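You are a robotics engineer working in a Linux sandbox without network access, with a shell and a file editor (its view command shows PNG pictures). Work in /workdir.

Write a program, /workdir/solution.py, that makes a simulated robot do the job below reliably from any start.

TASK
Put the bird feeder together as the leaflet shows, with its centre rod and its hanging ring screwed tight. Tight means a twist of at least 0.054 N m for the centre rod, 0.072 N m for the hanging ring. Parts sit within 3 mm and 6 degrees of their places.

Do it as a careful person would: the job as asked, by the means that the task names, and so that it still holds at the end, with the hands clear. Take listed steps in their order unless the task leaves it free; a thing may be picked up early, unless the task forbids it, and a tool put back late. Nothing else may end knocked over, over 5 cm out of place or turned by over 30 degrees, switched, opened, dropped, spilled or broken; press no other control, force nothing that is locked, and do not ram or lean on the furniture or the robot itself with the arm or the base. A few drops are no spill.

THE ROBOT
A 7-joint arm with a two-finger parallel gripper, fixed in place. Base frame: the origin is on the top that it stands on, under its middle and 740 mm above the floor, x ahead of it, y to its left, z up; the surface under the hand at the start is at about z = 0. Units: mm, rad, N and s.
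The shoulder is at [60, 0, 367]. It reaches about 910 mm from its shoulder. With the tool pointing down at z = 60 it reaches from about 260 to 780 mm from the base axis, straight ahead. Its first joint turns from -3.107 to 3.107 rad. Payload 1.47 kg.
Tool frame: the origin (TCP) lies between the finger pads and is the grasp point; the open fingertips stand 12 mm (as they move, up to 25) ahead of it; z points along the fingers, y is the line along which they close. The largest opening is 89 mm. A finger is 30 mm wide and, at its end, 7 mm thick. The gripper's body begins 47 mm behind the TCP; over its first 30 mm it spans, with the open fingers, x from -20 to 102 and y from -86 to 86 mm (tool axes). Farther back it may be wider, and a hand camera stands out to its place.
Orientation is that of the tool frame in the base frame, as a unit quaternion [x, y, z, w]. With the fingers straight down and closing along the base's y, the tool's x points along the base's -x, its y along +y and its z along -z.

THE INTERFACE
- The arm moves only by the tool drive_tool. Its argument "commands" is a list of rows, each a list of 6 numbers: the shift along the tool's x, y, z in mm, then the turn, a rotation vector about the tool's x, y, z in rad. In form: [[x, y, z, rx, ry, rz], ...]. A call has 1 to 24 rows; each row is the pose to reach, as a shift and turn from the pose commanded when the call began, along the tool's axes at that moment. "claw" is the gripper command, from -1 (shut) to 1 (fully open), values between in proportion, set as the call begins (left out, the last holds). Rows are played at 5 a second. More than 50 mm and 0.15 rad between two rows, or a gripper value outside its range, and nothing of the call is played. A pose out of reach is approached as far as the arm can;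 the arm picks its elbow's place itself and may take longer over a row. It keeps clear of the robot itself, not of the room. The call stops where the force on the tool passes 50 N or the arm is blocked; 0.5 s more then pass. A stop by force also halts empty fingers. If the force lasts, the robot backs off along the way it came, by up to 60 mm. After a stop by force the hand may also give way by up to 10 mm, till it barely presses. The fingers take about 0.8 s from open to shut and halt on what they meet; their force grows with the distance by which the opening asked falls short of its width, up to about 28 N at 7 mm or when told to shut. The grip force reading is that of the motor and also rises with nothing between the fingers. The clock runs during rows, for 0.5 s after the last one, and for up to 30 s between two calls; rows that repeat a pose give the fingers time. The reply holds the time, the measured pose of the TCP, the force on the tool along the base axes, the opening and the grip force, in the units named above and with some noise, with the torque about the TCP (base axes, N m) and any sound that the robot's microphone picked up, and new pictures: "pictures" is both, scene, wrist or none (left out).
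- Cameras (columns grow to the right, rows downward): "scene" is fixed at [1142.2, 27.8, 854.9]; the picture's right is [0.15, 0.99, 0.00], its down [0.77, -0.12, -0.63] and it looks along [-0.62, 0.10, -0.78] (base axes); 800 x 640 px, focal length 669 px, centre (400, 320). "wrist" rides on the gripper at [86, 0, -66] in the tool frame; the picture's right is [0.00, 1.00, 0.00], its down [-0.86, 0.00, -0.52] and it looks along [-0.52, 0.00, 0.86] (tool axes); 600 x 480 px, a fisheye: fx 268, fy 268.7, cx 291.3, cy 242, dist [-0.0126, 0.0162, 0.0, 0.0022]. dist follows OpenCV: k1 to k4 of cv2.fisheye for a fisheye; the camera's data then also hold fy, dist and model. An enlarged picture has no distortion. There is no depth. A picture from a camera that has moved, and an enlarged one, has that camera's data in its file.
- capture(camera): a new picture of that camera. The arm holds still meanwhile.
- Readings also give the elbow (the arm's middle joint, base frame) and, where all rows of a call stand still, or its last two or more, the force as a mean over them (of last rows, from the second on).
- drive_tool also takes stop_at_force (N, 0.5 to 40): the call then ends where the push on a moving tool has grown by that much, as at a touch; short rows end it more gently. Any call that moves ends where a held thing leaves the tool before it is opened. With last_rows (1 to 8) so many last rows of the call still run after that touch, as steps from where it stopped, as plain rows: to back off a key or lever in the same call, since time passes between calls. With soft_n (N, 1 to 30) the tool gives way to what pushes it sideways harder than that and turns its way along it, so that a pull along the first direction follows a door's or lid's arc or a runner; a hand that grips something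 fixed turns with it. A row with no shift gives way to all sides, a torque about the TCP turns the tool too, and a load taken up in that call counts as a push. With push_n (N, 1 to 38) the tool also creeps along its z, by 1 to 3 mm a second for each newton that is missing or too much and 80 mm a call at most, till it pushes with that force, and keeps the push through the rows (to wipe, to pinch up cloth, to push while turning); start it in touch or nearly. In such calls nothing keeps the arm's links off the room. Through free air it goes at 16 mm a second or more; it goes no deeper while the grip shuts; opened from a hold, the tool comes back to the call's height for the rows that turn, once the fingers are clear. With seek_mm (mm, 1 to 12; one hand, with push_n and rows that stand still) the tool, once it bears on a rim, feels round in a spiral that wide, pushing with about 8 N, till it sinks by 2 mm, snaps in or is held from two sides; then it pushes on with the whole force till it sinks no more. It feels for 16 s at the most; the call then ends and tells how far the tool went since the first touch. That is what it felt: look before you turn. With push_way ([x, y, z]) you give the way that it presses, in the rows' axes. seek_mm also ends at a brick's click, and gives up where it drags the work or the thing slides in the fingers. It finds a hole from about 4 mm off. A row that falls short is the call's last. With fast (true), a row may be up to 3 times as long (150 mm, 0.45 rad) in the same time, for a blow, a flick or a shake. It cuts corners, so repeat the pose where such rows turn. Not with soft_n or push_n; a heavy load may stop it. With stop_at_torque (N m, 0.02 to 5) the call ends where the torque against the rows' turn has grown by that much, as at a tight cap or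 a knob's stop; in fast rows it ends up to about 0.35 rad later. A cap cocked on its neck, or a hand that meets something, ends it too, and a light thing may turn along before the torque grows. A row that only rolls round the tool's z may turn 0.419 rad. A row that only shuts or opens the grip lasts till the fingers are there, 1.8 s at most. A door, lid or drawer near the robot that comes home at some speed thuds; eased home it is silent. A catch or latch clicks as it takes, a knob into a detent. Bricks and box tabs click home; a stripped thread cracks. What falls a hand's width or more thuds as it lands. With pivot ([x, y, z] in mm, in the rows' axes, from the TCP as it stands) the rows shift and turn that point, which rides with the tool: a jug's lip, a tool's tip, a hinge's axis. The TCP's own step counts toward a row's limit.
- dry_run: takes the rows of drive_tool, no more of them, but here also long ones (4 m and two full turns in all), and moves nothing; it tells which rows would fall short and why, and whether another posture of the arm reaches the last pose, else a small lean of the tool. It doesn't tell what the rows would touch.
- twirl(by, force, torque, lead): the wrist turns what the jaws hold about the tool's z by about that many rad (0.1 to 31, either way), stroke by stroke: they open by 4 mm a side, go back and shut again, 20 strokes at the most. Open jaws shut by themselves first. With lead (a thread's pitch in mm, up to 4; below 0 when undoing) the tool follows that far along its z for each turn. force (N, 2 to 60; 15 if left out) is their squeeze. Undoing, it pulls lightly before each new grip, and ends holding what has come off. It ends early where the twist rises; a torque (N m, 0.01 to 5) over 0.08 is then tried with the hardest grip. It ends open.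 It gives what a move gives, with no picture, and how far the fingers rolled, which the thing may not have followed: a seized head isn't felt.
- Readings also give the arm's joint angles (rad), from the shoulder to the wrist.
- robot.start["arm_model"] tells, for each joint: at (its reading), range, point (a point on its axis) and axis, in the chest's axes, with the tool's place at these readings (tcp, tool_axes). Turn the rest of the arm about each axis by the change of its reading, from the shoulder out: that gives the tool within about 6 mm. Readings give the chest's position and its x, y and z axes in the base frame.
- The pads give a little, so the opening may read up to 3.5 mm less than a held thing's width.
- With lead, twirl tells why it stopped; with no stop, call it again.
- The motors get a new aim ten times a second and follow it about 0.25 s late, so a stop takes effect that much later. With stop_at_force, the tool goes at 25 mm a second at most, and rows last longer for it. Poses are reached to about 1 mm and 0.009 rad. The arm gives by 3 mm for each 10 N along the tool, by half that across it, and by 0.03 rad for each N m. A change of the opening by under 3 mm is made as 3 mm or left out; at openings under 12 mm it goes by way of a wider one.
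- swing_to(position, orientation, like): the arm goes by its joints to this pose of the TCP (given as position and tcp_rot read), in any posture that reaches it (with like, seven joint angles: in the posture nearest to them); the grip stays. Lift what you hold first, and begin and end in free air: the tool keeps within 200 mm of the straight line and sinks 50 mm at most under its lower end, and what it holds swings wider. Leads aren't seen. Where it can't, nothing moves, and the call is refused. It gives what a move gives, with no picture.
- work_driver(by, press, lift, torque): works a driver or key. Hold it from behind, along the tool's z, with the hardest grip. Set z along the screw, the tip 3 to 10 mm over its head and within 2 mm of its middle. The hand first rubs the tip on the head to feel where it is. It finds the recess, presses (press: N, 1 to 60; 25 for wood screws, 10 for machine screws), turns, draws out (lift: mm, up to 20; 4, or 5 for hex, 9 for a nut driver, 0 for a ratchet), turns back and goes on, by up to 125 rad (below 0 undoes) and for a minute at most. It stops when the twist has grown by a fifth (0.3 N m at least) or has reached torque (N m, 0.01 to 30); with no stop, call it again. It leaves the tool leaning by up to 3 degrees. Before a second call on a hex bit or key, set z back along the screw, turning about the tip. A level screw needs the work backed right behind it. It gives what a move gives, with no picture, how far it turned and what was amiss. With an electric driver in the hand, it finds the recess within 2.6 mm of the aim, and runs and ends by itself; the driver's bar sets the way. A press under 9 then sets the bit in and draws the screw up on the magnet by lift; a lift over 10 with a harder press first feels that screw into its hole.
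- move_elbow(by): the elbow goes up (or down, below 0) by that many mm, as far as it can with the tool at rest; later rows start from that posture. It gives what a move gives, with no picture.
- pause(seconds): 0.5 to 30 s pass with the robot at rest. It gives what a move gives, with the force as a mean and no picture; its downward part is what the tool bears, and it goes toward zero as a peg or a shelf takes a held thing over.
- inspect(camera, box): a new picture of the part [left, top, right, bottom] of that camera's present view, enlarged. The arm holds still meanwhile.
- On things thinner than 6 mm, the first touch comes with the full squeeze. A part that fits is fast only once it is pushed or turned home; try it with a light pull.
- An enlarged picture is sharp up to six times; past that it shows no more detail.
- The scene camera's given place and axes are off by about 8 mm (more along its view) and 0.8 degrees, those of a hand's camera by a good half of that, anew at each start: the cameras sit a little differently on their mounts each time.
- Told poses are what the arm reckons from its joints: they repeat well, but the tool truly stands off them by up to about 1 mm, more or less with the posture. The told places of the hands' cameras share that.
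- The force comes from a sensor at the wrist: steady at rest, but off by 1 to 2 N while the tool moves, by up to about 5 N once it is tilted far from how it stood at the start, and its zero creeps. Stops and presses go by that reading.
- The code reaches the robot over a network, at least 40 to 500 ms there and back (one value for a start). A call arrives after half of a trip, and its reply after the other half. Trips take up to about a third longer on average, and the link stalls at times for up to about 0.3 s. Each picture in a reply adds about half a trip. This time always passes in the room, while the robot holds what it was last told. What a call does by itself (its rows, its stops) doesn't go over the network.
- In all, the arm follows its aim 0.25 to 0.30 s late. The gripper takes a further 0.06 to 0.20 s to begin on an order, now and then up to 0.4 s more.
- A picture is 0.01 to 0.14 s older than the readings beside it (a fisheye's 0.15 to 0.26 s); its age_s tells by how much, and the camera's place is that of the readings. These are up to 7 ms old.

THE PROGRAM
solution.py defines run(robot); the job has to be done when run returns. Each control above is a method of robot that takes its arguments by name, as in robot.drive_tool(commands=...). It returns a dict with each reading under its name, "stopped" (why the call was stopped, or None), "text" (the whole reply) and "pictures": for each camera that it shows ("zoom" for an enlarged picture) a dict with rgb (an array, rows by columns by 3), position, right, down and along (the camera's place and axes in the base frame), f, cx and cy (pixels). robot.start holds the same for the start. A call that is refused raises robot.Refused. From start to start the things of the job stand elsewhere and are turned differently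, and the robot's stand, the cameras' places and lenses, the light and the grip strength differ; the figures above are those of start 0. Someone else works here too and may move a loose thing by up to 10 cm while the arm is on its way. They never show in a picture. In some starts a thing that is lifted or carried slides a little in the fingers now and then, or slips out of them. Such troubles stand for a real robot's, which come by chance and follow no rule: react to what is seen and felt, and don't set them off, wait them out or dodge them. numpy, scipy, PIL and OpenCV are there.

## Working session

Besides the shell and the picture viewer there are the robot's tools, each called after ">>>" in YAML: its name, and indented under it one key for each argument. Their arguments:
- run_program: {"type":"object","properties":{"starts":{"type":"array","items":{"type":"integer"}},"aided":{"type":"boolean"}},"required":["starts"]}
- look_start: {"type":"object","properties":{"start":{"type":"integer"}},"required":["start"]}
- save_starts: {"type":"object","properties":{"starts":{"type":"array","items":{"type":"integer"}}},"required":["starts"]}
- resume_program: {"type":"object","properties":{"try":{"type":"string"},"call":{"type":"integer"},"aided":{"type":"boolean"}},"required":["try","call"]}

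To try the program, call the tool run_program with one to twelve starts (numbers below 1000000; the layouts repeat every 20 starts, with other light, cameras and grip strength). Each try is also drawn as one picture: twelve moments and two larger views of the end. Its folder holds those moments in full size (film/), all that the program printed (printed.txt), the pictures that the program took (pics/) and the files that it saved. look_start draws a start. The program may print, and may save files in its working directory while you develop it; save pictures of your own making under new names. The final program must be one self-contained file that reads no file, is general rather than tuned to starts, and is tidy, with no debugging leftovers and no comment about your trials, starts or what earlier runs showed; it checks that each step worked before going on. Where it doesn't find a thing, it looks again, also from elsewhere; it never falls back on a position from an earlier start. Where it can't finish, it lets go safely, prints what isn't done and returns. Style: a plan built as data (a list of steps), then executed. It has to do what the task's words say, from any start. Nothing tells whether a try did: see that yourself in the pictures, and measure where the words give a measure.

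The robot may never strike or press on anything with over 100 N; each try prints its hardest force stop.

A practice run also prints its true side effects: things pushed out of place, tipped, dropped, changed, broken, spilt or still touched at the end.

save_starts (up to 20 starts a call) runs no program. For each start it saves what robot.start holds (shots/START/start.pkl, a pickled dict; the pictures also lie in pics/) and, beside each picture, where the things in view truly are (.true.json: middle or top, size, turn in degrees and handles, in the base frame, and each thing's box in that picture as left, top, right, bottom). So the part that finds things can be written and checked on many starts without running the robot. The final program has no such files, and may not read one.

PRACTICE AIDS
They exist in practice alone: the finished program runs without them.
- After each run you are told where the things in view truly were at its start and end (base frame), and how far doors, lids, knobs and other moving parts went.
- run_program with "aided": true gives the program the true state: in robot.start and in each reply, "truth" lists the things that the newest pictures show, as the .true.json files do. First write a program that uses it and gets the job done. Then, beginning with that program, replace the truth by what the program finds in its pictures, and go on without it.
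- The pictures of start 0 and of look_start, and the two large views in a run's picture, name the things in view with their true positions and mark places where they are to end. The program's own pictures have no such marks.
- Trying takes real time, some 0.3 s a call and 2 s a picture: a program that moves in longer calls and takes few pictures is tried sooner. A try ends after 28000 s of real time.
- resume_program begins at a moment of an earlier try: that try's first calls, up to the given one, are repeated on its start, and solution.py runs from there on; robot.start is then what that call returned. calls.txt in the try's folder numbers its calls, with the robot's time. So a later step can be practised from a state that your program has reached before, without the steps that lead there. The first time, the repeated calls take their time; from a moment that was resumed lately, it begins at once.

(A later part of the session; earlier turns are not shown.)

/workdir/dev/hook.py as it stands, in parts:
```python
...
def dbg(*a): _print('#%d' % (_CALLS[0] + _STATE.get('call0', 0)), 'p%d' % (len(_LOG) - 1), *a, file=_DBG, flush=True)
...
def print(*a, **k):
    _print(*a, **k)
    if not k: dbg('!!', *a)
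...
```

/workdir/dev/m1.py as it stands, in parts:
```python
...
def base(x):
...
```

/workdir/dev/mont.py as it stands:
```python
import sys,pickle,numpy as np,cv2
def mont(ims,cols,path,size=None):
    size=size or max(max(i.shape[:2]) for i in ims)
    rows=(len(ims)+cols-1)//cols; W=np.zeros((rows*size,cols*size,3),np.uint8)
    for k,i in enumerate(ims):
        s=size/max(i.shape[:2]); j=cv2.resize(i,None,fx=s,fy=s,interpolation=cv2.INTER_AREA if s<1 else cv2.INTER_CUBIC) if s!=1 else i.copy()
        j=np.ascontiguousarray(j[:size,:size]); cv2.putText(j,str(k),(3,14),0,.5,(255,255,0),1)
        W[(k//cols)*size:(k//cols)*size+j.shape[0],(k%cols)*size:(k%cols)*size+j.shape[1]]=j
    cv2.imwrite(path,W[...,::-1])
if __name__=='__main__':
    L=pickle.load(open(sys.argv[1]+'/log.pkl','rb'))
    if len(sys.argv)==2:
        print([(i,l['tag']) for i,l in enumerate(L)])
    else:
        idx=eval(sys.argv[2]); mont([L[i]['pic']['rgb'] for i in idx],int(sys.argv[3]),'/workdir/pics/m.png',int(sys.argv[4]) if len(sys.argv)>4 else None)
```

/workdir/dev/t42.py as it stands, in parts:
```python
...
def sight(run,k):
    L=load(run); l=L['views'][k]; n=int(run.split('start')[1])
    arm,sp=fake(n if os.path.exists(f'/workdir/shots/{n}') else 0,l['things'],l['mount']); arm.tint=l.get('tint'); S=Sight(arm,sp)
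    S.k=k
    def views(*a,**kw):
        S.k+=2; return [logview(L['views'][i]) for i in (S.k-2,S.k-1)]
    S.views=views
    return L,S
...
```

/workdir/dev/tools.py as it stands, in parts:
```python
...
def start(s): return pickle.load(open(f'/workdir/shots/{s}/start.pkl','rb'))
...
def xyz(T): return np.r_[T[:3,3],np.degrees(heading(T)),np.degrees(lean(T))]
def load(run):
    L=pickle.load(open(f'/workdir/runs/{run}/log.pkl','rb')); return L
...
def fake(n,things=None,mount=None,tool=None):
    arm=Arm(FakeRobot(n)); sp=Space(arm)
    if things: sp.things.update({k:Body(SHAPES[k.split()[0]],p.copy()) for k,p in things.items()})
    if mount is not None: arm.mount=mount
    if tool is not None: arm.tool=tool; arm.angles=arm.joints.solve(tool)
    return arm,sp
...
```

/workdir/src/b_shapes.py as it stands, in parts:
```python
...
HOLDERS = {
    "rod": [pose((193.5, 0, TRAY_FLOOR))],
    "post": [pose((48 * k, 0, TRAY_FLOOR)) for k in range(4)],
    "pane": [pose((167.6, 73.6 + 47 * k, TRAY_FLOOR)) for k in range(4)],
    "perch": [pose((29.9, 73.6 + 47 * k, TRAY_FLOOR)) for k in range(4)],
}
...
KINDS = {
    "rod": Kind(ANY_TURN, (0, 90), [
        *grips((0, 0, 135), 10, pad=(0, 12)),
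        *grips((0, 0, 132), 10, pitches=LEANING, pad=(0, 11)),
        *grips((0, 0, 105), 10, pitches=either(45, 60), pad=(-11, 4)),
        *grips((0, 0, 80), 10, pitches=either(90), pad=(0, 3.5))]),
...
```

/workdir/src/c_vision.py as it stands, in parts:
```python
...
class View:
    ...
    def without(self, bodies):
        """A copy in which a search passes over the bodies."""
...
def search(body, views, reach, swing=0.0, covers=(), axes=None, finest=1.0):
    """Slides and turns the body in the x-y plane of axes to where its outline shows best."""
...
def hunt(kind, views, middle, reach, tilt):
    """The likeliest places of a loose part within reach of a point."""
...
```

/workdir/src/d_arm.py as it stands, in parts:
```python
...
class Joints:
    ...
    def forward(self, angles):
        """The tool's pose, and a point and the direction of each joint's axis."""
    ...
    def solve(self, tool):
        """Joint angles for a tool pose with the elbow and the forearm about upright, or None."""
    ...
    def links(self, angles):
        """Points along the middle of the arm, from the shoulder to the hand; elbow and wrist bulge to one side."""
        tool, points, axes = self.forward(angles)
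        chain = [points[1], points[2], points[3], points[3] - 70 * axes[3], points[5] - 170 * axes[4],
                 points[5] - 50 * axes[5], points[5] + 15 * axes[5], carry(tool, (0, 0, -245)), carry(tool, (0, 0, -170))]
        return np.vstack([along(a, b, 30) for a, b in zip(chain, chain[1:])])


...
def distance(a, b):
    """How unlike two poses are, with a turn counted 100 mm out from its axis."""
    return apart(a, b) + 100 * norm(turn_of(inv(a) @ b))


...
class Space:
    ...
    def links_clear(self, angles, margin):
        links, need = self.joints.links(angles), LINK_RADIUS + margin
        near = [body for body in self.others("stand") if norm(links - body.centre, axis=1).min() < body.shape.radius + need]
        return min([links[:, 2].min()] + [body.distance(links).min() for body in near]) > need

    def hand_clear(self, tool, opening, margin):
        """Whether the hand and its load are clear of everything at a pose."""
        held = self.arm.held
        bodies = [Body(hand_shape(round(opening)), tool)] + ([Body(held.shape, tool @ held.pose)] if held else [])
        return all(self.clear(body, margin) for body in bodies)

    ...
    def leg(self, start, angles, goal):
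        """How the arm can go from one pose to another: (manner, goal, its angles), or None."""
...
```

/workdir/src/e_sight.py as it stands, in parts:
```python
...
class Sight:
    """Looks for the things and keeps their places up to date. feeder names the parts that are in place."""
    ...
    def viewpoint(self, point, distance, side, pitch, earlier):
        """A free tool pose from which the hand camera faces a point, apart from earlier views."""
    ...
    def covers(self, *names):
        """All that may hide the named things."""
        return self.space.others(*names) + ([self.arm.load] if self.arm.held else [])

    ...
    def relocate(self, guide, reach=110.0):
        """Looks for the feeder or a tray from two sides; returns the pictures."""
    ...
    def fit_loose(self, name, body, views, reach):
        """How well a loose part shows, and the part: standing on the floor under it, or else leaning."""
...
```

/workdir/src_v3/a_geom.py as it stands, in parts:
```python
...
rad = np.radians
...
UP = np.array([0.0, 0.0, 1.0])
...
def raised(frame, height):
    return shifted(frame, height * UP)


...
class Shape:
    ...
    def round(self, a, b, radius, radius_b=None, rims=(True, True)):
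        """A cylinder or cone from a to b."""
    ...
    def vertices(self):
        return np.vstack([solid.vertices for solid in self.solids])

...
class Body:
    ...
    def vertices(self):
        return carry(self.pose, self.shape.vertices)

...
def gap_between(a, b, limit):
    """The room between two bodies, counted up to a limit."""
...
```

```bash
cd /workdir/dev; cat tools.py hook.py x1.py ed.py; cat t42.py; cat t27.py
```

```text
import sys,pickle,glob,json; sys.path.insert(0,'/workdir/dev')
import numpy as np
np.set_printoptions(precision=2,suppress=True,linewidth=200)
for f in sorted(glob.glob('/workdir/src/*.py')): exec(compile(open(f).read(),f,'exec'),globals())
from mont import mont
M0=np.array([[0,1,0],[-.8557,0,-.5175],[-.5175,0,.8557]]).T; m0=np.array([86,0,-66.])
def overlay(view,bodies,covers=(),crop=True,size=600,pad=15,gamma=1):
    U=[view.project(visible_edges(b,view,covers,3)[0]) for b in bodies]; A=np.vstack(U)
    lo,hi=np.zeros(2,int),view.size
    if crop and len(A): lo=np.maximum(A.min(0)-pad,0).astype(int); hi=np.minimum(A.max(0)+pad,view.size).astype(int)
    im=view.rgb[lo[1]:hi[1],lo[0]:hi[0]]; k=size/max(im.shape[:2]); im=cv2.resize(im,None,fx=k,fy=k,interpolation=cv2.INTER_CUBIC)
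    if gamma!=1: im=(255*(im/255.)**gamma).astype(np.uint8)
    for j,V in enumerate(U):
        for u in (V-lo+.5)*k-.5: cv2.circle(im,tuple((u*16).astype(int).tolist()),11,[(255,0,255),(0,255,255),(255,255,0)][j%3],-1,16,4)
    return im
def oldview(l,cal=pickle.load(open('/workdir/dev/cal0.pkl','rb'))):
    if l['camera']=='scene': return View(l['pic'])
    T=told_pose(l['pic'])[:3,:3]@M0.T
    return View(l['pic'],pose(l['pic']['position']-T@m0-[1.2,-1.2,0],T),pose(m0+cal[3:],turn(cal[:3])@M0))
def start(s): return pickle.load(open(f'/workdir/shots/{s}/start.pkl','rb'))
def truth(s): return json.load(open(f'/workdir/shots/{s}/pics/000_scene.true.json'))['things']
def show(ims,cols=3,size=None): mont(ims,min(cols,len(ims)),'/workdir/pics/m.png',size)
def xyz(T): return np.r_[T[:3,3],np.degrees(heading(T)),np.degrees(lean(T))]
def load(run):
    L=pickle.load(open(f'/workdir/runs/{run}/log.pkl','rb')); return L
def logview(l,mount=None):
    v=View(l['pic'],l['tool'],l['mount'] if mount is None else mount,[Body(hand_shape(round(l['opening']),False),l['tool'])] if l['tool'] is not None else [],l.get('tint',(-.08,.08,0)))
    if l['tool'] is None and l.get('scene') is not None: v.pose=l['scene']; v.covers=[Body(hand_shape(round(l['opening'])),l['at'])]
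    return v
def bodies(l): return {n:Body(SHAPES[n.split()[0]],p) for n,p in l['things'].items()}
class FakeRobot:
    def __init__(s,n): s.start=start(n)
def fake(n,things=None,mount=None,tool=None):
    arm=Arm(FakeRobot(n)); sp=Space(arm)
    if things: sp.things.update({k:Body(SHAPES[k.split()[0]],p.copy()) for k,p in things.items()})
    if mount is not None: arm.mount=mount
    if tool is not None: arm.tool=tool; arm.angles=arm.joints.solve(tool)
    return arm,sp
def dbg(*a): print(*a)


# ======== development hooks (not part of the final program)
import pickle as _pk, time as _time, traceback as _tb, sys as _sys
np.set_printoptions(precision=2, suppress=True, linewidth=220)
_LOG = []; _CALLS = [0]; _STATE = {}
def xyz(T): return np.r_[T[:3, 3], np.degrees(heading(T)), np.degrees(lean(T))].round(2)
class _Robot:
    def __init__(s, r): s.r = r; s.start = r.start; s.Refused = r.Refused; s.f = open('calls.log', 'w')
    def __getattr__(s, name):
        def call(**k):
            t = _time.time(); a = getattr(s.r, name)(**k); _CALLS[0] += 1
            if a.get('truth'): _STATE['truth'] = a['truth']
            kk = {x: y for x, y in k.items() if x not in ('commands', 'like', 'orientation')}
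            extra = [l for l in a['text'].split('\n') if l.split(':')[0] not in ('time', 'position', 'tcp_rot', 'ft_force', 'moment', 'finger_gap', 'grasp_force', 'joint angles', 'elbow', 'chest position', 'chest axes', "joints allow a turn about the tool's z of")] if name not in ('inspect', 'capture') else ''
            if name in ('inspect', 'capture'): print(_CALLS[0], name, kk, 'pic', len(_LOG), file=s.f, flush=True)
            else: print(_CALLS[0], name, kk, len(k.get('commands', ())), np.array(k['commands'][-1]) if 'commands' in k else '', '->', a.get('time'), a.get('position'), 'f', a.get('ft_force'), 'm', a.get('moment'), 'gap', a.get('finger_gap'), 'q', np.array(a.get('joint angles', [])), extra, '%.1fs' % (_time.time() - t), file=s.f, flush=True)
            return a
        return call
_view_init = View.__init__
def _init(self, picture, tool=None, mount=None, *a, **k):
    _view_init(self, picture, tool, mount, *a, **k)
    arm = _STATE.get('arm'); space = _STATE.get('space')
    self.index = len(_LOG)
    _LOG.append(dict(pic=picture, tint=self.tint, tool=tool, mount=mount, call=_CALLS[0], opening=arm and arm.opening, truth=_STATE.get('truth'),
                     held=arm and arm.held and (_kind(arm.held), arm.held.pose.copy()),
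                     things=space and {n: b.pose.copy() for n, b in space.things.items()}, at=arm and arm.tool, scene=arm and arm.scene and arm.scene.pose))
View.__init__ = _init
def _kind(body): return [k for k, v in SHAPES.items() if v is body.shape][0]
_space_init = Space.__init__
def _sinit(self, arm): _space_init(self, arm); _STATE.update(arm=arm, space=self)
Space.__init__ = _sinit
_DBG = open('dbg.log', 'w')
def dbg(*a): _print('#%d' % (_CALLS[0] + _STATE.get('call0', 0)), 'p%d' % (len(_LOG) - 1), *a, file=_DBG, flush=True)
_print = print
def print(*a, **k):
    _print(*a, **k)
    if not k: dbg('!!', *a)
_run = run
def run(robot):
    t = _time.time()
    try:
        (dev_main if 'dev_main' in globals() else _run)(_Robot(robot))
    except Exception:
        _tb.print_exc(file=_sys.stdout); _tb.print_exc(file=_DBG); _DBG.flush()
    finally:
        sp = _STATE.get('space')
        _pk.dump(dict(views=_LOG, things=sp and {n: b.pose for n, b in sp.things.items()}, mount=sp and sp.arm.mount), open('log.pkl', 'wb'))
        print('calls', _CALLS[0], 'pictures', len(_LOG), 'real %.0f s' % (_time.time() - t), 'cpu %.0f s' % _time.process_time())

def _save(job, tag):
    _pk.dump(dict(things={n: b.pose for n, b in job.things.items()}, mount=job.arm.mount, tint=job.arm.tint, feeder=job.sight.feeder, call=_CALLS[0] + _STATE.get('call0', 0),
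                  wrist={k: v for k, v in _LOG[0]['pic'].items()}, scene=job.arm.scene.pose, scene_pic=_STATE['scene_pic']), open('state_%s.pkl' % tag.replace(' ', ''), 'wb'))
    print('==', tag, 'call', _CALLS[0] + _STATE.get('call0', 0), 'real %.0f' % (_time.time() - _T0))
_T0 = _time.time()
def dev_main(robot):
    if RESUME:
        st = _pk.load(open(RESUME, 'rb')); robot.start.setdefault('pictures', {})['wrist'] = st['wrist']; _STATE['call0'] = st['call']
    job = Job(robot)
    if RESUME:
        job.things.update({n: Body(SHAPES[kind_of(n)], p) for n, p in st['things'].items()}); job.arm.mount = st['mount']; job.arm.tint = st['tint']; job.sight.feeder[:] = st['feeder']; _STATE['scene_pic'] = st['scene_pic']; job.arm.scene = View(st['scene_pic']); job.arm.scene.pose = st['scene']
    else:
        job.survey(); _STATE['scene_pic'] = _LOG[job.arm.scene.index]['pic']; _save(job, 'survey')
    for step in PLAN:
        if LAST == 'survey': return
        if step.name not in job.sight.feeder:
            job.fit(step); _save(job, step.name)
            if step.name == LAST: return
    print('review', job.sight.review())
def edit(p,*pairs):
    p='/workdir/src/'+p; s=open(p).read()
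    for a,b in pairs:
        assert a in s,(p,a)
        s=s.replace(a,b)
    open(p,'w').write(s)
def cut(p,a,b,new):
    p='/workdir/src/'+p; s=open(p).read(); i=s.index(a); j=s.index(b,i) if b else len(s)
    open(p,'w').write(s[:i]+new+s[j:])
# replay the survey (after calibration) on logged views
from tools import *
import re,time
def sight(run,k):
    L=load(run); l=L['views'][k]; n=int(run.split('start')[1])
    arm,sp=fake(n if os.path.exists(f'/workdir/shots/{n}') else 0,l['things'],l['mount']); arm.tint=l.get('tint'); S=Sight(arm,sp)
    S.k=k
    def views(*a,**kw):
        S.k+=2; return [logview(L['views'][i]) for i in (S.k-2,S.k-1)]
    S.views=views
    return L,S
import os
if __name__=='__main__':
  for run in sys.argv[1:]:
    txt=open(f'/workdir/runs/{run}/dbg.log').read()
    k=int(re.search(r'p(\d+) survey rack',txt).group(1))-1
    L,S=sight(run,k); print('==',run); t=time.time()
    for tray in ("rack","tray"):
        views=S.relocate(tray,30)
        names = [step.name for step in PLAN[::-1] if (kind_of(step.name) in HOLDERS) == (tray == "rack")]
        lost = [name for name in names if name not in S.things or S.near(name, S.things[name].pose, views)[0] < SHOWN]
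        for name in lost: S.things.pop(name,None)
        for name in lost: S.spot(name,views,S.things[tray].centre,230)
    print('%.0f s'%(time.time()-t))
from t24 import *
import tools,re
msgs=[]; tools.dbg=lambda *a:msgs.append(a)
def cases(run):
    for l in open(f'/workdir/runs/{run}/dbg.log'):
        m=re.search(r'plan (\w+ ?\d?) (\w+) grip (\d+)',l)
        if m: name,g,first=m[1],int(m[3]),True
        m=re.search(r'#(\d+) p(\d+) load',l)
        if m: yield int(m[2]),name,g,first,l; first=False
def prepare(run,i):
    L=load(run); ids=[i-2,i] if L['views'][i-2]['held'] and L['views'][i-2]['call']==L['views'][i]['call']-2 else [i-1,i]
    job,V,L=loadcase(run,ids); guide=min(GUIDES,key=lambda g:norm(job.things[g].centre[:2]-job.arm.load.centre[:2]))
    job.sight.feeder[:]=['base']+[n for n,b in job.things.items() if n not in GUIDES and job.space.bearer(b.centre)=='base']
    if ids[1]-ids[0]==2:
        frame=job.sight.follow(guide,[V[0],logview(L['views'][i-1])]); register(V[1],Body(job.sight.whole(guide).shape,frame),6,job.sight.covers(*job.sight.members(guide))); V[1].slack=.7
    else: V[1].slack=2
    return job,V
if __name__=='__main__':
  run=sys.argv[1]; ims=[]
  for i,name,g,first,l in cases(run):
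    if len(sys.argv)>2 and i not in eval(sys.argv[2]): continue
    job,V=prepare(run,i); t=time.time()
    job.sight.measure_load(V,KINDS[kind_of(name)].grips[g]); print(i,name,g,*msgs[-1],'%.0fs'%(time.time()-t),flush=True)
    ims+=[overlay(v,[job.arm.load],size=400,pad=30) for v in V]
  show(ims[:16],4)
```

```bash
cd /workdir/runs/024_start23; ls; cat printed.txt | head -30; cat dbg.log | head; cat calls.log | cut -c1-260 | head -20
```

```text
calls.log
calls.txt
dbg.log
film
film.png
log.pkl
pics
printed.txt
solution.py
looking round: there is no clear way for the arm
looking round: there is no clear way for the arm
looking round: there is no clear way for the arm
Traceback (most recent call last):
  File "solution.py", line 2134, in run
    (dev_main if 'dev_main' in globals() else _run)(_Robot(robot))
    ~~~~~~~~~~~~~~~~~~~~~~~~~~~~~~~~~~~~~~~~~~~~~~~^^^^^^^^^^^^^^^
  File "solution.py", line 2154, in dev_main
    job.survey(); _STATE['scene_pic'] = _LOG[job.arm.scene.index]['pic']; _save(job, 'survey')
    ~~~~~~~~~~^^
  File "solution.py", line 2041, in survey
    raise Trouble("the things of the job were not found")
<run_path>.Trouble: the things of the job were not found
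calls 6 pictures 4 real 46 s cpu 11 s
#2 p1 recognise 0.88 [576.4   97.2    0.   -46.94   0.  ] ['0.74', '0.95', '0.61']
#2 p1 !! looking round: there is no clear way for the arm
#4 p2 recognise 0.88 [576.4   97.2    0.   -46.94   0.  ] ['0.74', '0.95', '0.60']
#4 p2 !! looking round: there is no clear way for the arm
#6 p3 recognise 0.88 [576.4   97.2    0.   -46.94   0.  ] ['0.74', '0.96', '0.61']
#6 p3 !! looking round: there is no clear way for the arm
Traceback (most recent call last):
  File "solution.py", line 2134, in run
    (dev_main if 'dev_main' in globals() else _run)(_Robot(robot))
    ~~~~~~~~~~~~~~~~~~~~~~~~~~~~~~~~~~~~~~~~~~~~~~~^^^^^^^^^^^^^^^
1 drive_tool {} 5 [ -0.17  -0.   -86.7    0.    -0.    -0.  ] -> 1.7 [514.6, 3.3, 420.0] f [-0.2, 0.0, -0.2] m [0.0, -0.02, 0.0] gap 88.7 q [-1.5   0.62  1.89  1.83 -0.59  1.53 -2.66] ['mean force: [-0.33, -0.18, 0.1]'] 1.4s
2 capture {'camera': 'scene'} pic 1
3 drive_tool {} 3 [ 0.  0.  0.  0. -0. -0.] -> 6.7 [514.7, 3.4, 420.1] f [0.0, 0.1, -0.2] m [-0.01, 0.0, 0.0] gap 88.7 q [-1.5   0.62  1.89  1.83 -0.59  1.53 -2.66] ['mean force: [-0.11, -0.02, -0.25]'] 3.6s
4 capture {'camera': 'scene'} pic 2
5 drive_tool {} 3 [-0.09  0.08 -0.08  0.   -0.   -0.  ] -> 11.6 [514.7, 3.4, 420.1] f [-0.2, 0.0, -0.4] m [0.0, -0.03, 0.0] gap 88.7 q [-1.5   0.62  1.89  1.83 -0.59  1.53 -2.66] ['mean force: [-0.13, -0.01, -0.22]'] 3.5s
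6 capture {'camera': 'scene'} pic 3
```

```bash
cd /workdir/dev; cat > t46.py <<'E'
from tools import *
L=load('024_start23'); l=L['views'][2]
arm,sp=fake(23,L['things']); arm.tool=l['at']; arm.angles=np.array([-1.5,0.62,1.89,1.83,-0.59,1.53,-2.66])
print(arm.joints.forward(arm.angles)[0][:3,3], arm.tool[:3,3], start(23)['joint angles'], start(23)['elbow'])
for n,b in sp.things.items():
    if n in('leaflet','room','mast','stand','base','rack','tray'): print(n,xyz(b.pose),'links',b.distance(arm.joints.links(arm.angles)).min(),'hand',gap_between(arm.hand,b,100))
S=Sight(arm,sp); base=sp.things['base']
way=-1 if arm.angles[6]>0 else 1
g=S.viewpoint((base.vertices.min(0)+base.vertices.max(0))/2,230,way*1.9,0,[])
print(xyz(g),arm.joints.solve(g))
for h in (0,50,110,180,260):
    t=raised(arm.tool,h); print(h,arm.joints.solve(t),sp.leg(arm.tool,arm.angles,t) is not None)
ends=arm.joints.solve(g)
for s in np.linspace(0,1,21):
    now=arm.angles+s*(ends-arm.angles); t=arm.joints.forward(now)[0]; lk=arm.joints.links(now)
    print(round(s,2),t[:3,3],sp.links_clear(now,15),sp.hand_clear(t,89,30),{n:round(sp.things[n].distance(lk).min()) for n in ('leaflet','room','mast')})
E
timeout 300 python3 t46.py
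```

```text
[516.31   2.32 422.44] [514.7   3.4 420.1] [-1.497, 0.658, 1.777, 2.04, -0.667, 1.321, -2.62] [124.0, -166.0, 604.9]
stand [0. 0. 0. 0. 0.] links -53.0 hand 100
mast [0. 0. 0. 0. 0.] links 207.05372636 hand 100
rack [502.79 317.89   0.   135.42   0.  ] links 349.0 hand 100
tray [781.74 -73.1    0.   129.65   0.  ] links 379.8503929210816 hand 100
leaflet [ 520.05 -107.78    0.    143.96    0.  ] links 194.3872174758626 hand 100
base [576.4   97.2    0.   -46.94   0.  ] links 352.64431896614303 hand 100
room [502.79 317.89   0.   135.42   0.  ] links 43.45876596769676 hand 100
[556.99 124.81 143.54 125.26 180.  ] [ 0.25  0.41  0.    2.07  0.    0.66 -1.94]
0 None False
50 None False
110 None False
180 None False
260 None False
0.0 [516.31   2.32 422.44] False True {'leaflet': 194, 'room': 43, 'mast': 207}
0.05 [521.74  20.68 397.09] False True {'leaflet': 192, 'room': 37, 'mast': 207}
0.1 [525.36  38.29 372.28] False True {'leaflet': 189, 'room': 47, 'mast': 207}
0.15 [527.4   54.88 348.13] False True {'leaflet': 187, 'room': 61, 'mast': 207}
0.2 [528.14  70.24 324.74] True True {'leaflet': 186, 'room': 74, 'mast': 207}
0.25 [527.84  84.19 302.22] True True {'leaflet': 184, 'room': 88, 'mast': 207}
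0.3 [526.8   96.61 280.68] True True {'leaflet': 184, 'room': 102, 'mast': 207}
0.35 [525.31 107.41 260.23] True True {'leaflet': 183, 'room': 116, 'mast': 207}
0.4 [523.63 116.54 240.99] True True {'leaflet': 183, 'room': 129, 'mast': 207}
0.45 [522.04 124.01 223.06] True True {'leaflet': 183, 'room': 136, 'mast': 207}
0.5 [520.77 129.84 206.56] True True {'leaflet': 184, 'room': 139, 'mast': 207}
0.55 [520.06 134.12 191.6 ] True True {'leaflet': 185, 'room': 143, 'mast': 207}
0.6 [520.08 136.94 178.3 ] True True {'leaflet': 186, 'room': 146, 'mast': 207}
0.65 [520.99 138.42 166.78] True True {'leaflet': 188, 'room': 147, 'mast': 207}
0.7 [522.91 138.72 157.13] True True {'leaflet': 190, 'room': 149, 'mast': 207}
0.75 [525.91 137.99 149.47] True True {'leaflet': 192, 'room': 150, 'mast': 207}
0.8 [530.03 136.4  143.88] True True {'leaflet': 194, 'room': 152, 'mast': 207}
0.85 [535.27 134.13 140.45] True True {'leaflet': 196, 'room': 154, 'mast': 207}
0.9 [541.57 131.34 139.22] True True {'leaflet': 199, 'room': 156, 'mast': 207}
0.95 [548.85 128.19 140.25] True True {'leaflet': 202, 'room': 158, 'mast': 207}
1.0 [556.98 124.81 143.55] True True {'leaflet': 205, 'room': 160, 'mast': 207}
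```

View /workdir/shots/23/pics/000_scene.png

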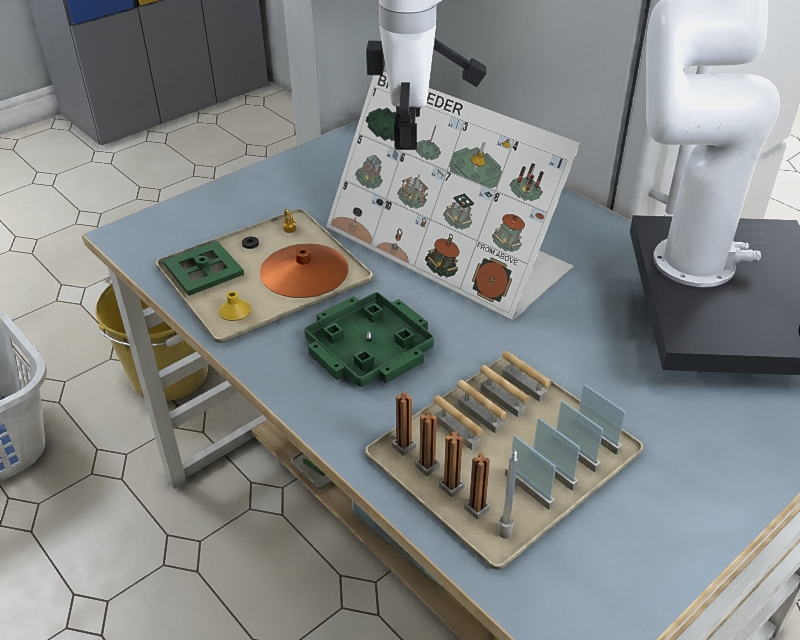

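```bash
cd /workdir/runs/024_start21; ls; cat printed.txt | tail -22; grep -n "survey\|spot" dbg.log | head -30; tail -32 dbg.log | cut -c1-200; tail -8 calls.log | cut -c1-250; tail -5 calls.txt | cut -c1-200; ls pics | wc -l; du -sh .
```

```text
calls.log
calls.txt
dbg.log
film
film.png
pics
printed.txt
solution.py
state_cone.pkl
state_pane1.pkl
state_pane2.pkl
state_pane3.pkl
state_post1.pkl
state_post2.pkl
state_post3.pkl
state_post4.pkl
state_rod1.pkl
state_survey.pkl
== survey call 26 real 280
== rod 1 call 97 real 499
== cone call 122 real 598
== post 1 call 142 real 656
== post 2 call 162 real 721
post 3: no grip is in reach
== post 3 call 196 real 839
== post 4 call 249 real 1059
== pane 1 call 273 real 1162
== pane 2 call 296 real 1260
== pane 3 call 319 real 1366
pane 4: the part is not where it was seen
pane 4: the part is not where it was seen
pane 4: the part is not where it was seen
8:#20 p7 survey rack [502.69 255.87   0.   135.15   0.  ] lost ['perch 2', 'pane 4', 'post 3']
9:#20 p7 spot perch 2 0.73 [462.03 381.18  19.52 -49.94 105.7 ]
10:#20 p7 spot pane 4 0.94 [376.01  -3.04   4.61 126.68  31.35]
11:#20 p7 spot post 3 0.53 [434.79 332.25   0.1  -42.76  74.68]
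13:#26 p9 survey tray [ 771.7  -158.54    0.    135.24    0.  ] lost ['ring', 'washer', 'roof', 'frame', 'cone']
14:#26 p9 spot ring 0.55 [ 762.17 -286.51    4.    142.73    0.  ]
15:#26 p9 spot washer 0.86 [ 819.76 -228.15    4.    -25.98    0.  ]
16:#26 p9 spot roof 0.87 [ 701.01 -170.33    4.     -8.34    0.  ]
17:#26 p9 spot frame 0.86 [ 875.84 -139.06    4.     45.23    0.  ]
18:#26 p9 spot cone 0.77 [785.93 -41.71   4.     8.7    0.  ]
19:#26 p9 !! == survey call 26 real 280
162:#334 p84 spot pane 4 0.60 [433.38 -70.68   6.24 130.17  18.49]
173:#349 p89 spot pane 4 0.56 [ 528.11 -182.99    7.45  130.31   18.03]
183:#364 p94 spot pane 4 0.47 [ 570.77 -122.37    4.47  135.36   91.23]
186:#370 p96 spot pane 4 0.44 [642.16 -31.26  17.77  47.48   5.58]
189:#376 p98 spot pane 4 0.46 [ 684.68 -287.13    1.04  -44.2    69.35]
#334 p84 follow base 0.56 [-0.34  0.71  0.53  0.14]
#334 p84 above pane 4 0.28 [0.27 0.62 0.04] 0.34 2.9
#334 p84 spot pane 4 0.60 [433.38 -70.68   6.24 130.17  18.49]
#343 p87 study pane 4 0.48 [451.4  -92.72   5.06 130.2   22.4 ] [463.06 -82.9   42.04]
#343 p87 study pane 4 0.33 [426.03 -70.7    0.   -49.81   0.  ] [426.03 -70.7   40.  ]
#343 p87 study pane 4 0.32 [426.61 -68.12  15.51 134.65  27.18] [444.42 -64.05  51.1 ]
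#343 p87 study pane 4 0.41 [443.34 -81.11   8.53 123.49  28.12] [462.19 -80.84  43.8 ]
#343 p87 study pane 4 0.45 [443.71 -83.62   5.1  -49.77  22.4 ] [455.45 -73.91  42.08]
#343 p87 study pane 4 0.46 [443.41 -83.28   5.13 130.23  22.4 ] [455.11 -73.51  42.11]
#343 p87 study pane 4 0.43 [447.78 -88.45   5.11 130.23  22.4 ] [459.57 -78.79  42.09]
#343 p87 !! pane 4: the part is not where it was seen
#349 p89 follow base 0.59 [-0.35  0.3   0.54  0.06]
#349 p89 above pane 4 0.15 [0.24 0.25 0.19] 0.37 27.1
#349 p89 spot pane 4 0.56 [ 528.11 -182.99    7.45  130.31   18.03]
#358 p92 study pane 4 0.47 [ 520.01 -178.88    6.47  130.25   17.52] [ 529.19 -171.09   44.61]
#358 p92 study pane 4 0.20 [ 560.69 -159.8    12.35  -36.01   31.02] [ 564.88 -179.98   46.63]
#358 p92 study pane 4 0.48 [ 520.55 -179.52    6.45  130.21   17.52] [ 529.8  -171.81   44.59]
#358 p92 study pane 4 0.47 [ 538.98 -199.69    9.81  127.08   20.21] [ 552.62 -197.49   47.34]
#358 p92 study pane 4 0.47 [ 521.   -180.06    6.42  -49.79   17.5 ] [ 530.22 -172.33   44.57]
#358 p92 study pane 4 0.48 [ 527.4  -187.59    6.53  130.53   17.56] [ 536.19 -179.32   44.67]
#358 p92 study pane 4 0.49 [ 531.09 -191.69    7.05  128.77   18.05] [ 542.33 -186.46   45.08]
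#358 p92 !! pane 4: the part is not where it was seen
#364 p94 above pane 4 0.08 [-0.14 -0.06 -0.04] 0.02 11.0
#364 p94 spot pane 4 0.47 [ 570.77 -122.37    4.47  135.36   91.23]
#370 p96 follow base 0.64 [-0.14 -0.41  0.26  0.02]
#370 p96 above pane 4 0.23 [-0.46  0.23  0.2 ] 0.26 2.3
#370 p96 spot pane 4 0.44 [642.16 -31.26  17.77  47.48   5.58]
#376 p98 follow tray 0.91 [0.1  5.56 0.37 0.  ]
#376 p98 above pane 4 0.00 [0. 0. 0.] 0.00 2.0
#376 p98 spot pane 4 0.46 [ 684.68 -287.13    1.04  -44.2    69.35]
#382 p100 follow rack 0.69 [ 0.44  0.    1.15 -0.01]
#382 p100 above pane 4 0.00 [0. 0. 0.] 0.00 2.0
375 drive_tool {'claw': 1.0} 2 [0. 0. 0. 0. 0. 0.] -> 1012.8 [724.1, -7.1, 247.0] f [-0.7, 0.3, 0.2] m [0.0, -0.07, 0.07] gap 88.8 q [ 0.43  0.74 -0.23  1.48 -0.99  1.1   2.04] ['mean force: [-0.59, 0.06, 0.19]'] 1.1s
376 inspect {'camera': 'wrist', 'box': [157, 125, 427, 395]} pic 98
377 swing_to {'position': [402.99454167230914, 249.27037324742028, 293.84204429779567]} 0  -> 1045.4 [402.8, 249.5, 294.3] f [-0.1, -0.3, 0.2] m [0.05, -0.03, 0.0] gap 88.8 q [ 0.65 -0.2   0.06  2.4  -0.28  0.82  1.19] [] 19.0s
378 drive_tool {'claw': 1.0} 2 [0. 0. 0. 0. 0. 0.] -> 1046.9 [404.0, 249.3, 294.3] f [-0.3, 0.0, 0.1] m [0.0, -0.05, -0.01] gap 88.8 q [ 0.65 -0.2   0.06  2.4  -0.27  0.83  1.19] ['mean force: [-0.31, 0.01, 0.19]'] 1.2s
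379 inspect {'camera': 'wrist', 'box': [163, 97, 426, 360]} pic 99
380 swing_to {'position': [352.4691525835119, 291.9289987473792, 293.8420442977956]} 0  -> 1051.6 [353.2, 291.7, 293.7] f [-0.3, -0.2, 0.4] m [0.0, -0.04, -0.02] gap 88.8 q [ 0.71 -0.24 -0.02  2.44  0.28  0.83 -1.19] [] 3.5s
381 drive_tool {'claw': 1.0} 2 [0. 0. 0. 0. 0. 0.] -> 1053.0 [353.3, 291.8, 293.7] f [-0.2, -0.4, 0.4] m [0.04, -0.03, -0.02] gap 88.8 q [ 0.71 -0.24 -0.02  2.44  0.28  0.83 -1.19] ['mean force: [-0.13, -0.17, 0.28]'] 1.3s
382 inspect {'camera': 'wrist', 'box': [154, 93, 423, 362]} pic 100
378 1046.9 s drive_tool
379 1047.3 s inspect
380 1051.6 s swing_to
381 1053.0 s drive_tool
382 1053.5 s inspect
204
81M	.
```

View /workdir/runs/024_start21/film.png

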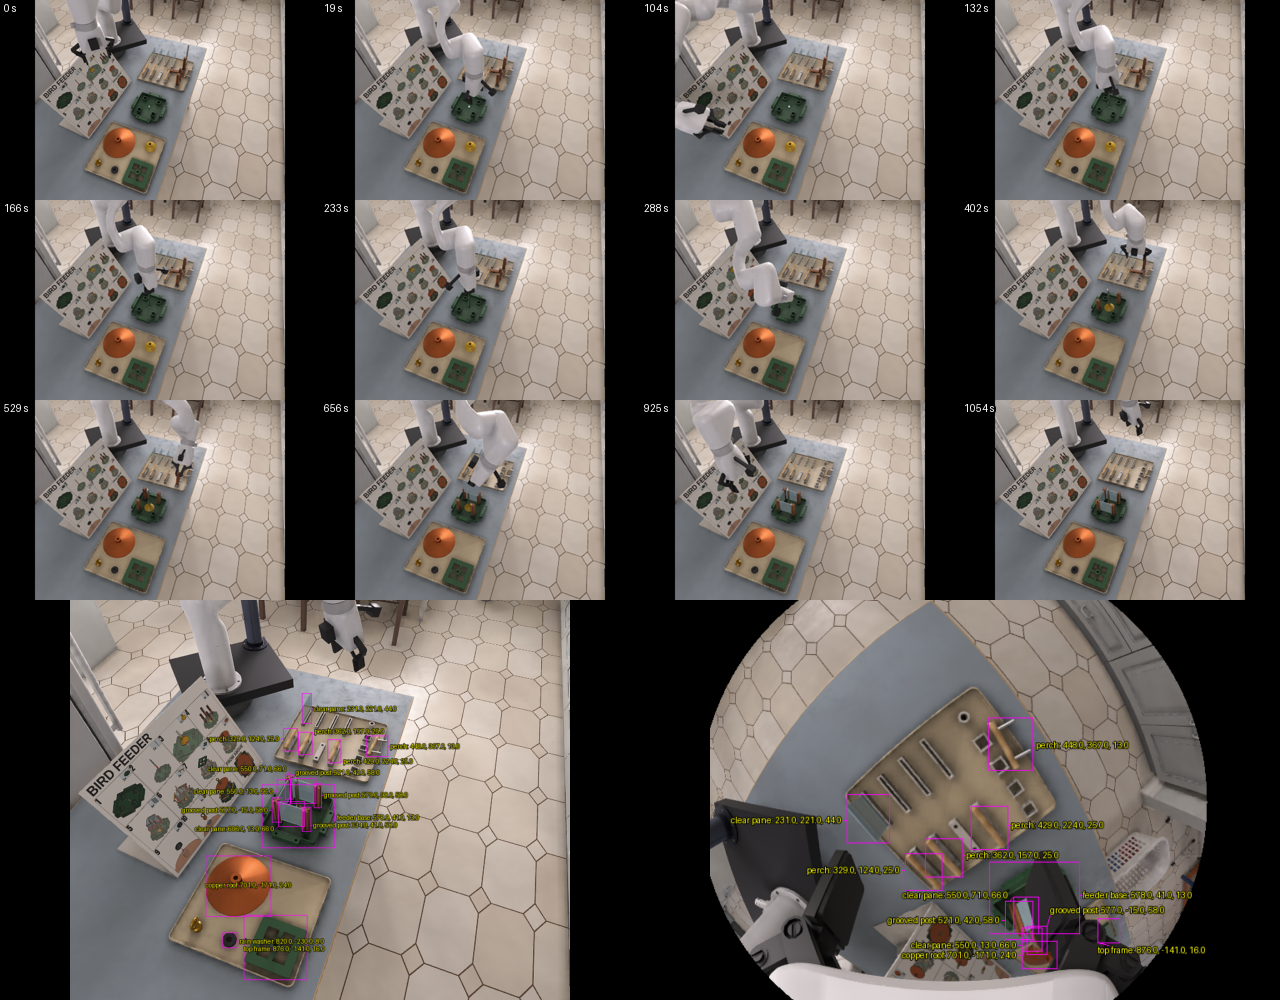

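```bash
cd /workdir/runs; for d in 024_* 022_*; do echo -n "$d: "; grep "^calls" $d/printed.txt || echo; done; ls -l --time-style=full-iso 024_start21 | cut -c30-; ls -l --time-style=full-iso 024_start21/pics | tail -4 | cut -c30-; ls 024_start21/pics | tail -6; cat 024_start21/pics/$(ls 024_start21/pics | grep json | tail -1) | head -50 | tr -d '\n ' 
```

```text
024_start11: 
024_start14: calls 623 pictures 145 real 4518 s cpu 439 s
024_start20: calls 555 pictures 129 real 4263 s cpu 363 s
024_start21: 
024_start22: calls 581 pictures 139 real 4251 s cpu 392 s
024_start23: calls 6 pictures 4 real 46 s cpu 11 s
024_start24: calls 563 pictures 135 real 4052 s cpu 372 s
024_start25: calls 641 pictures 151 real 4544 s cpu 425 s
024_start28: calls 625 pictures 147 real 4374 s cpu 428 s
024_start31: calls 533 pictures 119 real 4663 s cpu 1074 s
024_start32: calls 592 pictures 141 real 4314 s cpu 431 s
024_start34: calls 775 pictures 156 real 5323 s cpu 471 s
022_start10: calls 620 pictures 145 real 2808 s cpu 290 s
022_start11: calls 498 pictures 142 real 3532 s cpu 1248 s
022_start12: calls 715 pictures 179 real 4278 s cpu 931 s
022_start13: calls 591 pictures 144 real 2770 s cpu 246 s
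022_start14: calls 16 pictures 8 real 70 s cpu 19 s
022_start16: calls 564 pictures 133 real 2879 s cpu 341 s
022_start17: calls 570 pictures 135 real 2606 s cpu 282 s
022_start18: calls 573 pictures 138 real 3041 s cpu 282 s
022_start19: calls 619 pictures 142 real 2646 s cpu 243 s

199 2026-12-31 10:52:08.925891243 +0000 calls.log
269 1970-01-01 00:00:00.000000000 +0000 calls.txt
719 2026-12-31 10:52:10.933891317 +0000 dbg.log
096 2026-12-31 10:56:24.089900569 +0000 film
866 1970-01-01 00:00:00.000000000 +0000 film.png
288 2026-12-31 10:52:08.885891242 +0000 pics
433 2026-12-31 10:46:36.153879081 +0000 printed.txt
729 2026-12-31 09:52:13.949857856 +0000 solution.py
657 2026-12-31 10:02:12.631220572 +0000 state_cone.pkl
668 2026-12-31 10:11:37.219362820 +0000 state_pane1.pkl
670 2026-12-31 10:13:14.309778303 +0000 state_pane2.pkl
672 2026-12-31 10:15:00.924539968 +0000 state_pane3.pkl
659 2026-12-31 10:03:10.957628876 +0000 state_post1.pkl
661 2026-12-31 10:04:15.256273343 +0000 state_post2.pkl
663 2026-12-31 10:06:13.468433477 +0000 state_post3.pkl
665 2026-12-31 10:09:53.648650633 +0000 state_post4.pkl
655 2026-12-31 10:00:33.386277878 +0000 state_rod1.pkl
652 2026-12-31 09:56:54.952268707 +0000 state_survey.pkl
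99 1970-01-01 00:00:00.000000000 +0000 427_zoom.json
18 1970-01-01 00:00:00.000000000 +0000 427_zoom.png
95 1970-01-01 00:00:00.000000000 +0000 430_zoom.json
13 1970-01-01 00:00:00.000000000 +0000 430_zoom.png
424_zoom.json
424_zoom.png
427_zoom.json
427_zoom.png
430_zoom.json
430_zoom.png
{"position":[344.0,357.5,379.3],"right":[0.992,0.1262,-0.0023],"down":[0.1215,-0.9501,0.2872],"along":[0.034,-0.2853,-0.9578],"f":480.6,"cx":307.4,"cy":338.3,"age_s":0.187}
```

```bash
cd /workdir/runs; for d in 024_*; do echo "$d $(stat -c '%y' $d/solution.py | cut -c12-19) $(stat -c '%y' $d/state_survey.pkl 2>/dev/null| cut -c12-19) $(stat -c '%y' $d/state_pane3.pkl 2>/dev/null| cut -c12-19) $(stat -c '%y' $d/dbg.log 2>/dev/null| cut -c12-19) $(stat -c '%y' $d/film | cut -c12-19)"; done; sed -n '319,382p' 024_start21/calls.log | awk '{print $1,$2,$NF}' | tr '\n' ';'; sed -n '319,382p' 024_start21/calls.txt | awk '{printf "%s:%s ",$1,$2}'; cat /sys/fs/cgroup/memory.events 2>/dev/null; cat /sys/fs/cgroup/memory.max /sys/fs/cgroup/memory.peak 2>/dev/null; dmesg 2>/dev/null | tail -5; free -m
```

```text
024_start11 09:52:36 09:56:07 10:10:27 10:18:09 
024_start14 09:52:11 09:56:17 10:12:34 11:07:30 11:08:01
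024_start20 09:52:11 09:55:03 10:11:00 11:03:15 11:03:42
024_start21 09:52:13 09:56:54 10:15:00 10:52:10 10:56:24
024_start22 09:51:50 09:54:23 10:08:53 11:02:42 11:03:10
024_start23 09:52:34   09:53:21 09:53:27
024_start24 09:52:34 09:55:45 10:09:57 11:00:08 11:00:37
024_start25 09:51:51 09:55:26 10:12:19 11:07:37 11:08:14
024_start28 09:52:11 09:55:54 10:10:48 11:05:06 11:05:36
024_start31 09:51:51 09:54:52  11:09:35 11:10:04
024_start32 09:51:50 09:56:28 10:10:22 11:03:45 11:04:12
024_start34 09:52:34 09:56:42 10:48:12 11:21:18 11:21:58
319 inspect 79;320 swing_to 4.3s;321 drive_tool 1.4s;322 inspect 80;323 swing_to 2.0s;324 drive_tool 1.0s;325 inspect 81;326 swing_to 1.9s;327 drive_tool 0.9s;328 inspect 82;329 drive_tool 22.6s;330 drive_tool 1.2s;331 inspect 83;332 swing_to 2.9s;333 drive_tool 1.0s;334 inspect 84;335 drive_tool 20.3s;336 drive_tool 0.8s;337 inspect 85;338 swing_to 2.1s;339 drive_tool 1.2s;340 inspect 86;341 swing_to 2.2s;342 drive_tool 0.9s;343 inspect 87;344 drive_tool 2.2s;345 drive_tool 1.5s;346 inspect 88;347 swing_to 3.4s;348 drive_tool 1.2s;349 inspect 89;350 drive_tool 20.3s;351 drive_tool 1.3s;352 inspect 90;353 swing_to 2.5s;354 drive_tool 1.1s;355 inspect 91;356 swing_to 2.7s;357 drive_tool 1.3s;358 inspect 92;359 drive_tool 21.0s;360 drive_tool 1.3s;361 inspect 93;362 swing_to 3.6s;363 drive_tool 1.3s;364 inspect 94;365 drive_tool 20.5s;366 drive_tool 1.2s;367 inspect 95;368 swing_to 3.1s;369 drive_tool 1.1s;370 inspect 96;371 swing_to 19.3s;372 drive_tool 1.4s;373 inspect 97;374 swing_to 3.9s;375 drive_tool 1.1s;376 inspect 98;377 swing_to 19.0s;378 drive_tool 1.2s;379 inspect 99;380 swing_to 3.5s;381 drive_tool 1.3s;382 inspect 100;319:738.0 320:744.0 321:746.0 322:746.3 323:749.0 324:750.4 325:750.6 326:753.4 327:754.6 328:754.9 329:787.1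 330:788.3 331:788.6 332:792.3 333:793.5 334:793.8 335:826.0 336:827.2 337:827.5 338:830.3 339:831.5 340:831.8 341:834.6 342:835.8 343:836.0 344:838.2 345:839.6 346:840.1 347:844.6 348:846.0 349:846.5 350:878.9 351:880.4 352:880.9 353:884.4 354:885.9 355:886.4 356:889.5 357:890.9 358:891.3 359:923.4 360:924.9 361:925.4 362:929.5 363:930.9 364:931.4 365:963.8 366:965.3 367:965.9 368:970.1 369:971.5 370:971.9 371:1004.0 372:1005.5 373:1006.1 374:1011.4 375:1012.8 376:1013.3 377:1045.4 378:1046.9 379:1047.3 380:1051.6 381:1053.0 382:1053.5                total        used        free      shared  buff/cache   available
Mem:            3987         345        3435          13         453        3641
Swap:              0           0           0stat: cannot statx '024_start11/film': No such file or directory
```

```bash
cd /workdir/runs; tail -5 024_start11/dbg.log | cut -c1-200; tail -3 024_start11/calls.log | cut -c1-200; cd ../dev; cat t45.py; cat > t47.py <<'E'
from t42 import *
import resource
L,S=sight('022_start11',6); views=S.relocate('rack',30)
print(resource.getrusage(0).ru_maxrss/1e3,'MB')
for kind in ('pane','rod','post','perch','washer','roof'):
  for tilt in KINDS[kind].tilts:
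    t=time.process_time(); bare=[v.without(S.covers('pane 4')) for v in views]
    f=hunt(kind,bare,S.things['rack'].centre*(1,1,0)+3*UP,230,rad(tilt)); t1=time.process_time()
    S.fit_loose(kind+' 4' if kind in HOLDERS else kind,f[0],bare,9)
    print(kind,tilt,'hunt %.1f s, one fit %.1f s'%(t1-t,time.process_time()-t1),resource.getrusage(0).ru_maxrss/1e3,'MB',flush=True)
E
timeout 500 python3 t47.py
```

```text
#395 p99 plan perch 4 final grip 4 [349.24 216.22  56.13 -42.97]
#399 p100 confirm perch 4 0.42 [5.83 3.74 0.01 0.17]
#399 p100 !! perch 4: the part is not where it was seen
#405 p102 follow rack 0.75 [-0.43 -0.08  1.17  0.14]
#405 p102 above perch 4 0.00 [0. 0. 0.] 0.00 2.0
403 swing_to {'position': [336.46272973195823, 252.0275341265748, 280.2957463266124]} 0  -> 814.9 [336.3, 252.5, 280.7] f [-0.2, 0.0, -0.5] m [0.03, -0.04, -0.01] gap 88.8 q [ 0.7  -0.36 -0.06  2.58  
404 drive_tool {'claw': 1.0} 2 [0. 0. 0. 0. 0. 0.] -> 815.9 [336.3, 252.5, 280.6] f [-0.3, -0.1, -0.5] m [0.04, -0.05, -0.01] gap 88.8 q [ 0.7  -0.36 -0.06  2.58  0.27  0.8  -1.17] ['mean force: [-0.2
405 inspect {'camera': 'wrist', 'box': [155, 93, 425, 363]} pic 102
# replay find() on logged views: run, name, first picture indices
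from t42 import *
run,name=sys.argv[1:3]
for k in eval(sys.argv[3]):
    L,S=sight(run,k); S.things.pop(name,None)
    S.feeder[:]=['base']+[n for n,b in S.things.items() if n not in GUIDES and S.space.bearer(b.centre)=='base']
    step=next(s for s in PLAN if s.name==name); v=logview(L['views'][k]); 
    d=v.pose[:3,2]; place=v.eye+d*(20-v.eye[2])/d[2]; print('--',k,place)
    orig=S.spot; S.spot=lambda *a:(orig(*a),True)[1]
    S.find(step,place)
relocate rack 0.72 [430.96 255.06   0.23 135.41   0.09]
316.448 MB
pane 0 hunt 4.4 s, one fit 1.2 s 401.504 MB
pane 90 hunt 9.8 s, one fit 0.9 s 439.404 MB
rod 0 hunt 0.7 s, one fit 2.2 s 439.404 MB
rod 90 hunt 14.7 s, one fit 1.7 s 468.74 MB
post 0 hunt 0.7 s, one fit 1.8 s 468.74 MB
post 90 hunt 3.0 s, one fit 1.5 s 468.74 MB
perch 0 hunt 1.0 s, one fit 1.3 s 468.74 MB
perch 85 hunt 2.1 s, one fit 1.2 s 468.74 MB
washer 0 hunt 0.1 s, one fit 0.4 s 468.74 MB
roof 0 hunt 0.3 s, one fit 2.9 s 468.74 MB
```

```bash
cd /workdir; cat dev/s1.py dev/s2.py | head -60; for d in runs/024_* runs/022_*; do grep -H "confirm" $d/dbg.log | awk -v d=$d '{print}' ; done | python3 -c "
import sys,re,collections,numpy as np
D=collections.defaultdict(list)
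for l in sys.stdin:
    m=re.search(r'runs/(\S+)/dbg.log:#(\d+) p(\d+) confirm (\w+) ?\d? ([\d.]+) \[(.*)\]',l); v=[float(x) for x in m[6].split()]
    D[m[4]].append((np.hypot(*v[:2]),float(m[5]),m[1],m[3]))
for k,v in D.items():
    a=np.array([x[0] for x in v]); s=np.array([x[1] for x in v]); print(k,len(v),'offset',np.percentile(a,[50,80,95,100]).round(1),'support',np.percentile(s,[0,5,20,50]).round(2),[(round(x[0],1),x[1],x[2],x[3]) for x in v if x[0]>3])
"
```

```text
import re,sys
# compact per-insertion summary: s1.py RUN kinds
run=sys.argv[1]; kinds=sys.argv[2].split(','); on=False; low=[]
def flush():
    global low
    if low: print('     lower z:',' '.join(low)); low=[]
for l in open(f'/workdir/runs/{run}/dbg.log'):
    l=re.sub(r' +',' ',l.strip()).replace('[ ','[').replace("'",'')
    m=re.search(r'plan (\w+) ?\d? (\w+) grip',l)
    if m: on=m[1] in kinds
    if not on: continue
    m=re.search(r'lower \[(.*?)\] \[(.*?)\]',l)
    if m: v=[float(x) for x in m[1].split()]; low.append('%.0f'%v[2]); continue
    if re.search(r'plan|load|!! [^=]|merits' if len(sys.argv)<4 else sys.argv[3],l): flush(); print(l[:150])
flush()
import re,sys,ast,collections,glob
# kinds of messages in replies: s2.py RUNPREFIX
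C=collections.defaultdict(list)
for f in sorted(glob.glob(f'/workdir/runs/{sys.argv[1]}*/calls.log')):
    for l in open(f):
        m=re.search(r'\] (\[[\'"].*\]) [\d.]+s$',l)
        if m:
            for x in ast.literal_eval(m[1]):
                if not x.startswith(('mean force','stops so far','hardest')): C[re.sub(r'-?[\d.]+','N',x)[:130]].append(f.split('/')[-2].split('start')[1]+'#'+l.split()[0])
for k,v in sorted(C.items(),key=lambda kv:-len(kv[1])): print(len(v),k,v[:6] if len(v)<40 else '')
rod 19 offset [0.9 1.1 1.6 2.4] support [0.89 0.9  0.92 0.94] []
cone 20 offset [0.9 1.2 1.7 3.9] support [0.07 0.92 0.98 0.99] [(np.float64(3.9), 0.07, '022_start13', '20')]
post 77 offset [0.7 1.  1.3 1.9] support [0.88 0.9  0.95 0.98] []
pane 80 offset [1.2 2.4 4.7 8.1] support [0.5  0.72 0.84 0.94] [(np.float64(5.1), 0.84, '024_start14', '50'), (np.float64(3.4), 0.84, '024_start14', '57'), (np.float64(5.0), 0.84, '024_start14', '69'), (np.float64(4.7), 0.86, '024_start20', '50'), (np.float64(3.4), 0.97, '024_start24', '71'), (np.float64(8.1), 0.65, '024_start31', '50'), (np.float64(3.0), 0.96, '024_start34', '62'), (np.float64(3.1), 0.94, '022_start10', '56'), (np.float64(6.0), 0.79, '022_start17', '68')]
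perch 69 offset [0.8 1.6 2.4 7.4] support [0.32 0.89 0.94 0.96] [(np.float64(6.9), 0.42, '024_start11', '100'), (np.float64(7.4), 0.44, '024_start14', '93'), (np.float64(3.0), 0.96, '024_start24', '83')]
frame 17 offset [0.5 1.  1.6 1.7] support [0.12 0.79 0.98 0.99] []
roof 17 offset [0.7 1.1 1.4 1.4] support [0.07 0.65 0.85 0.86] []
washer 18 offset [0.6 1.  1.5 1.6] support [0.87 0.87 0.88 0.9 ] []
ring 16 offset [1.  1.2 1.7 2.2] support [0.   0.58 0.86 0.95] []
```

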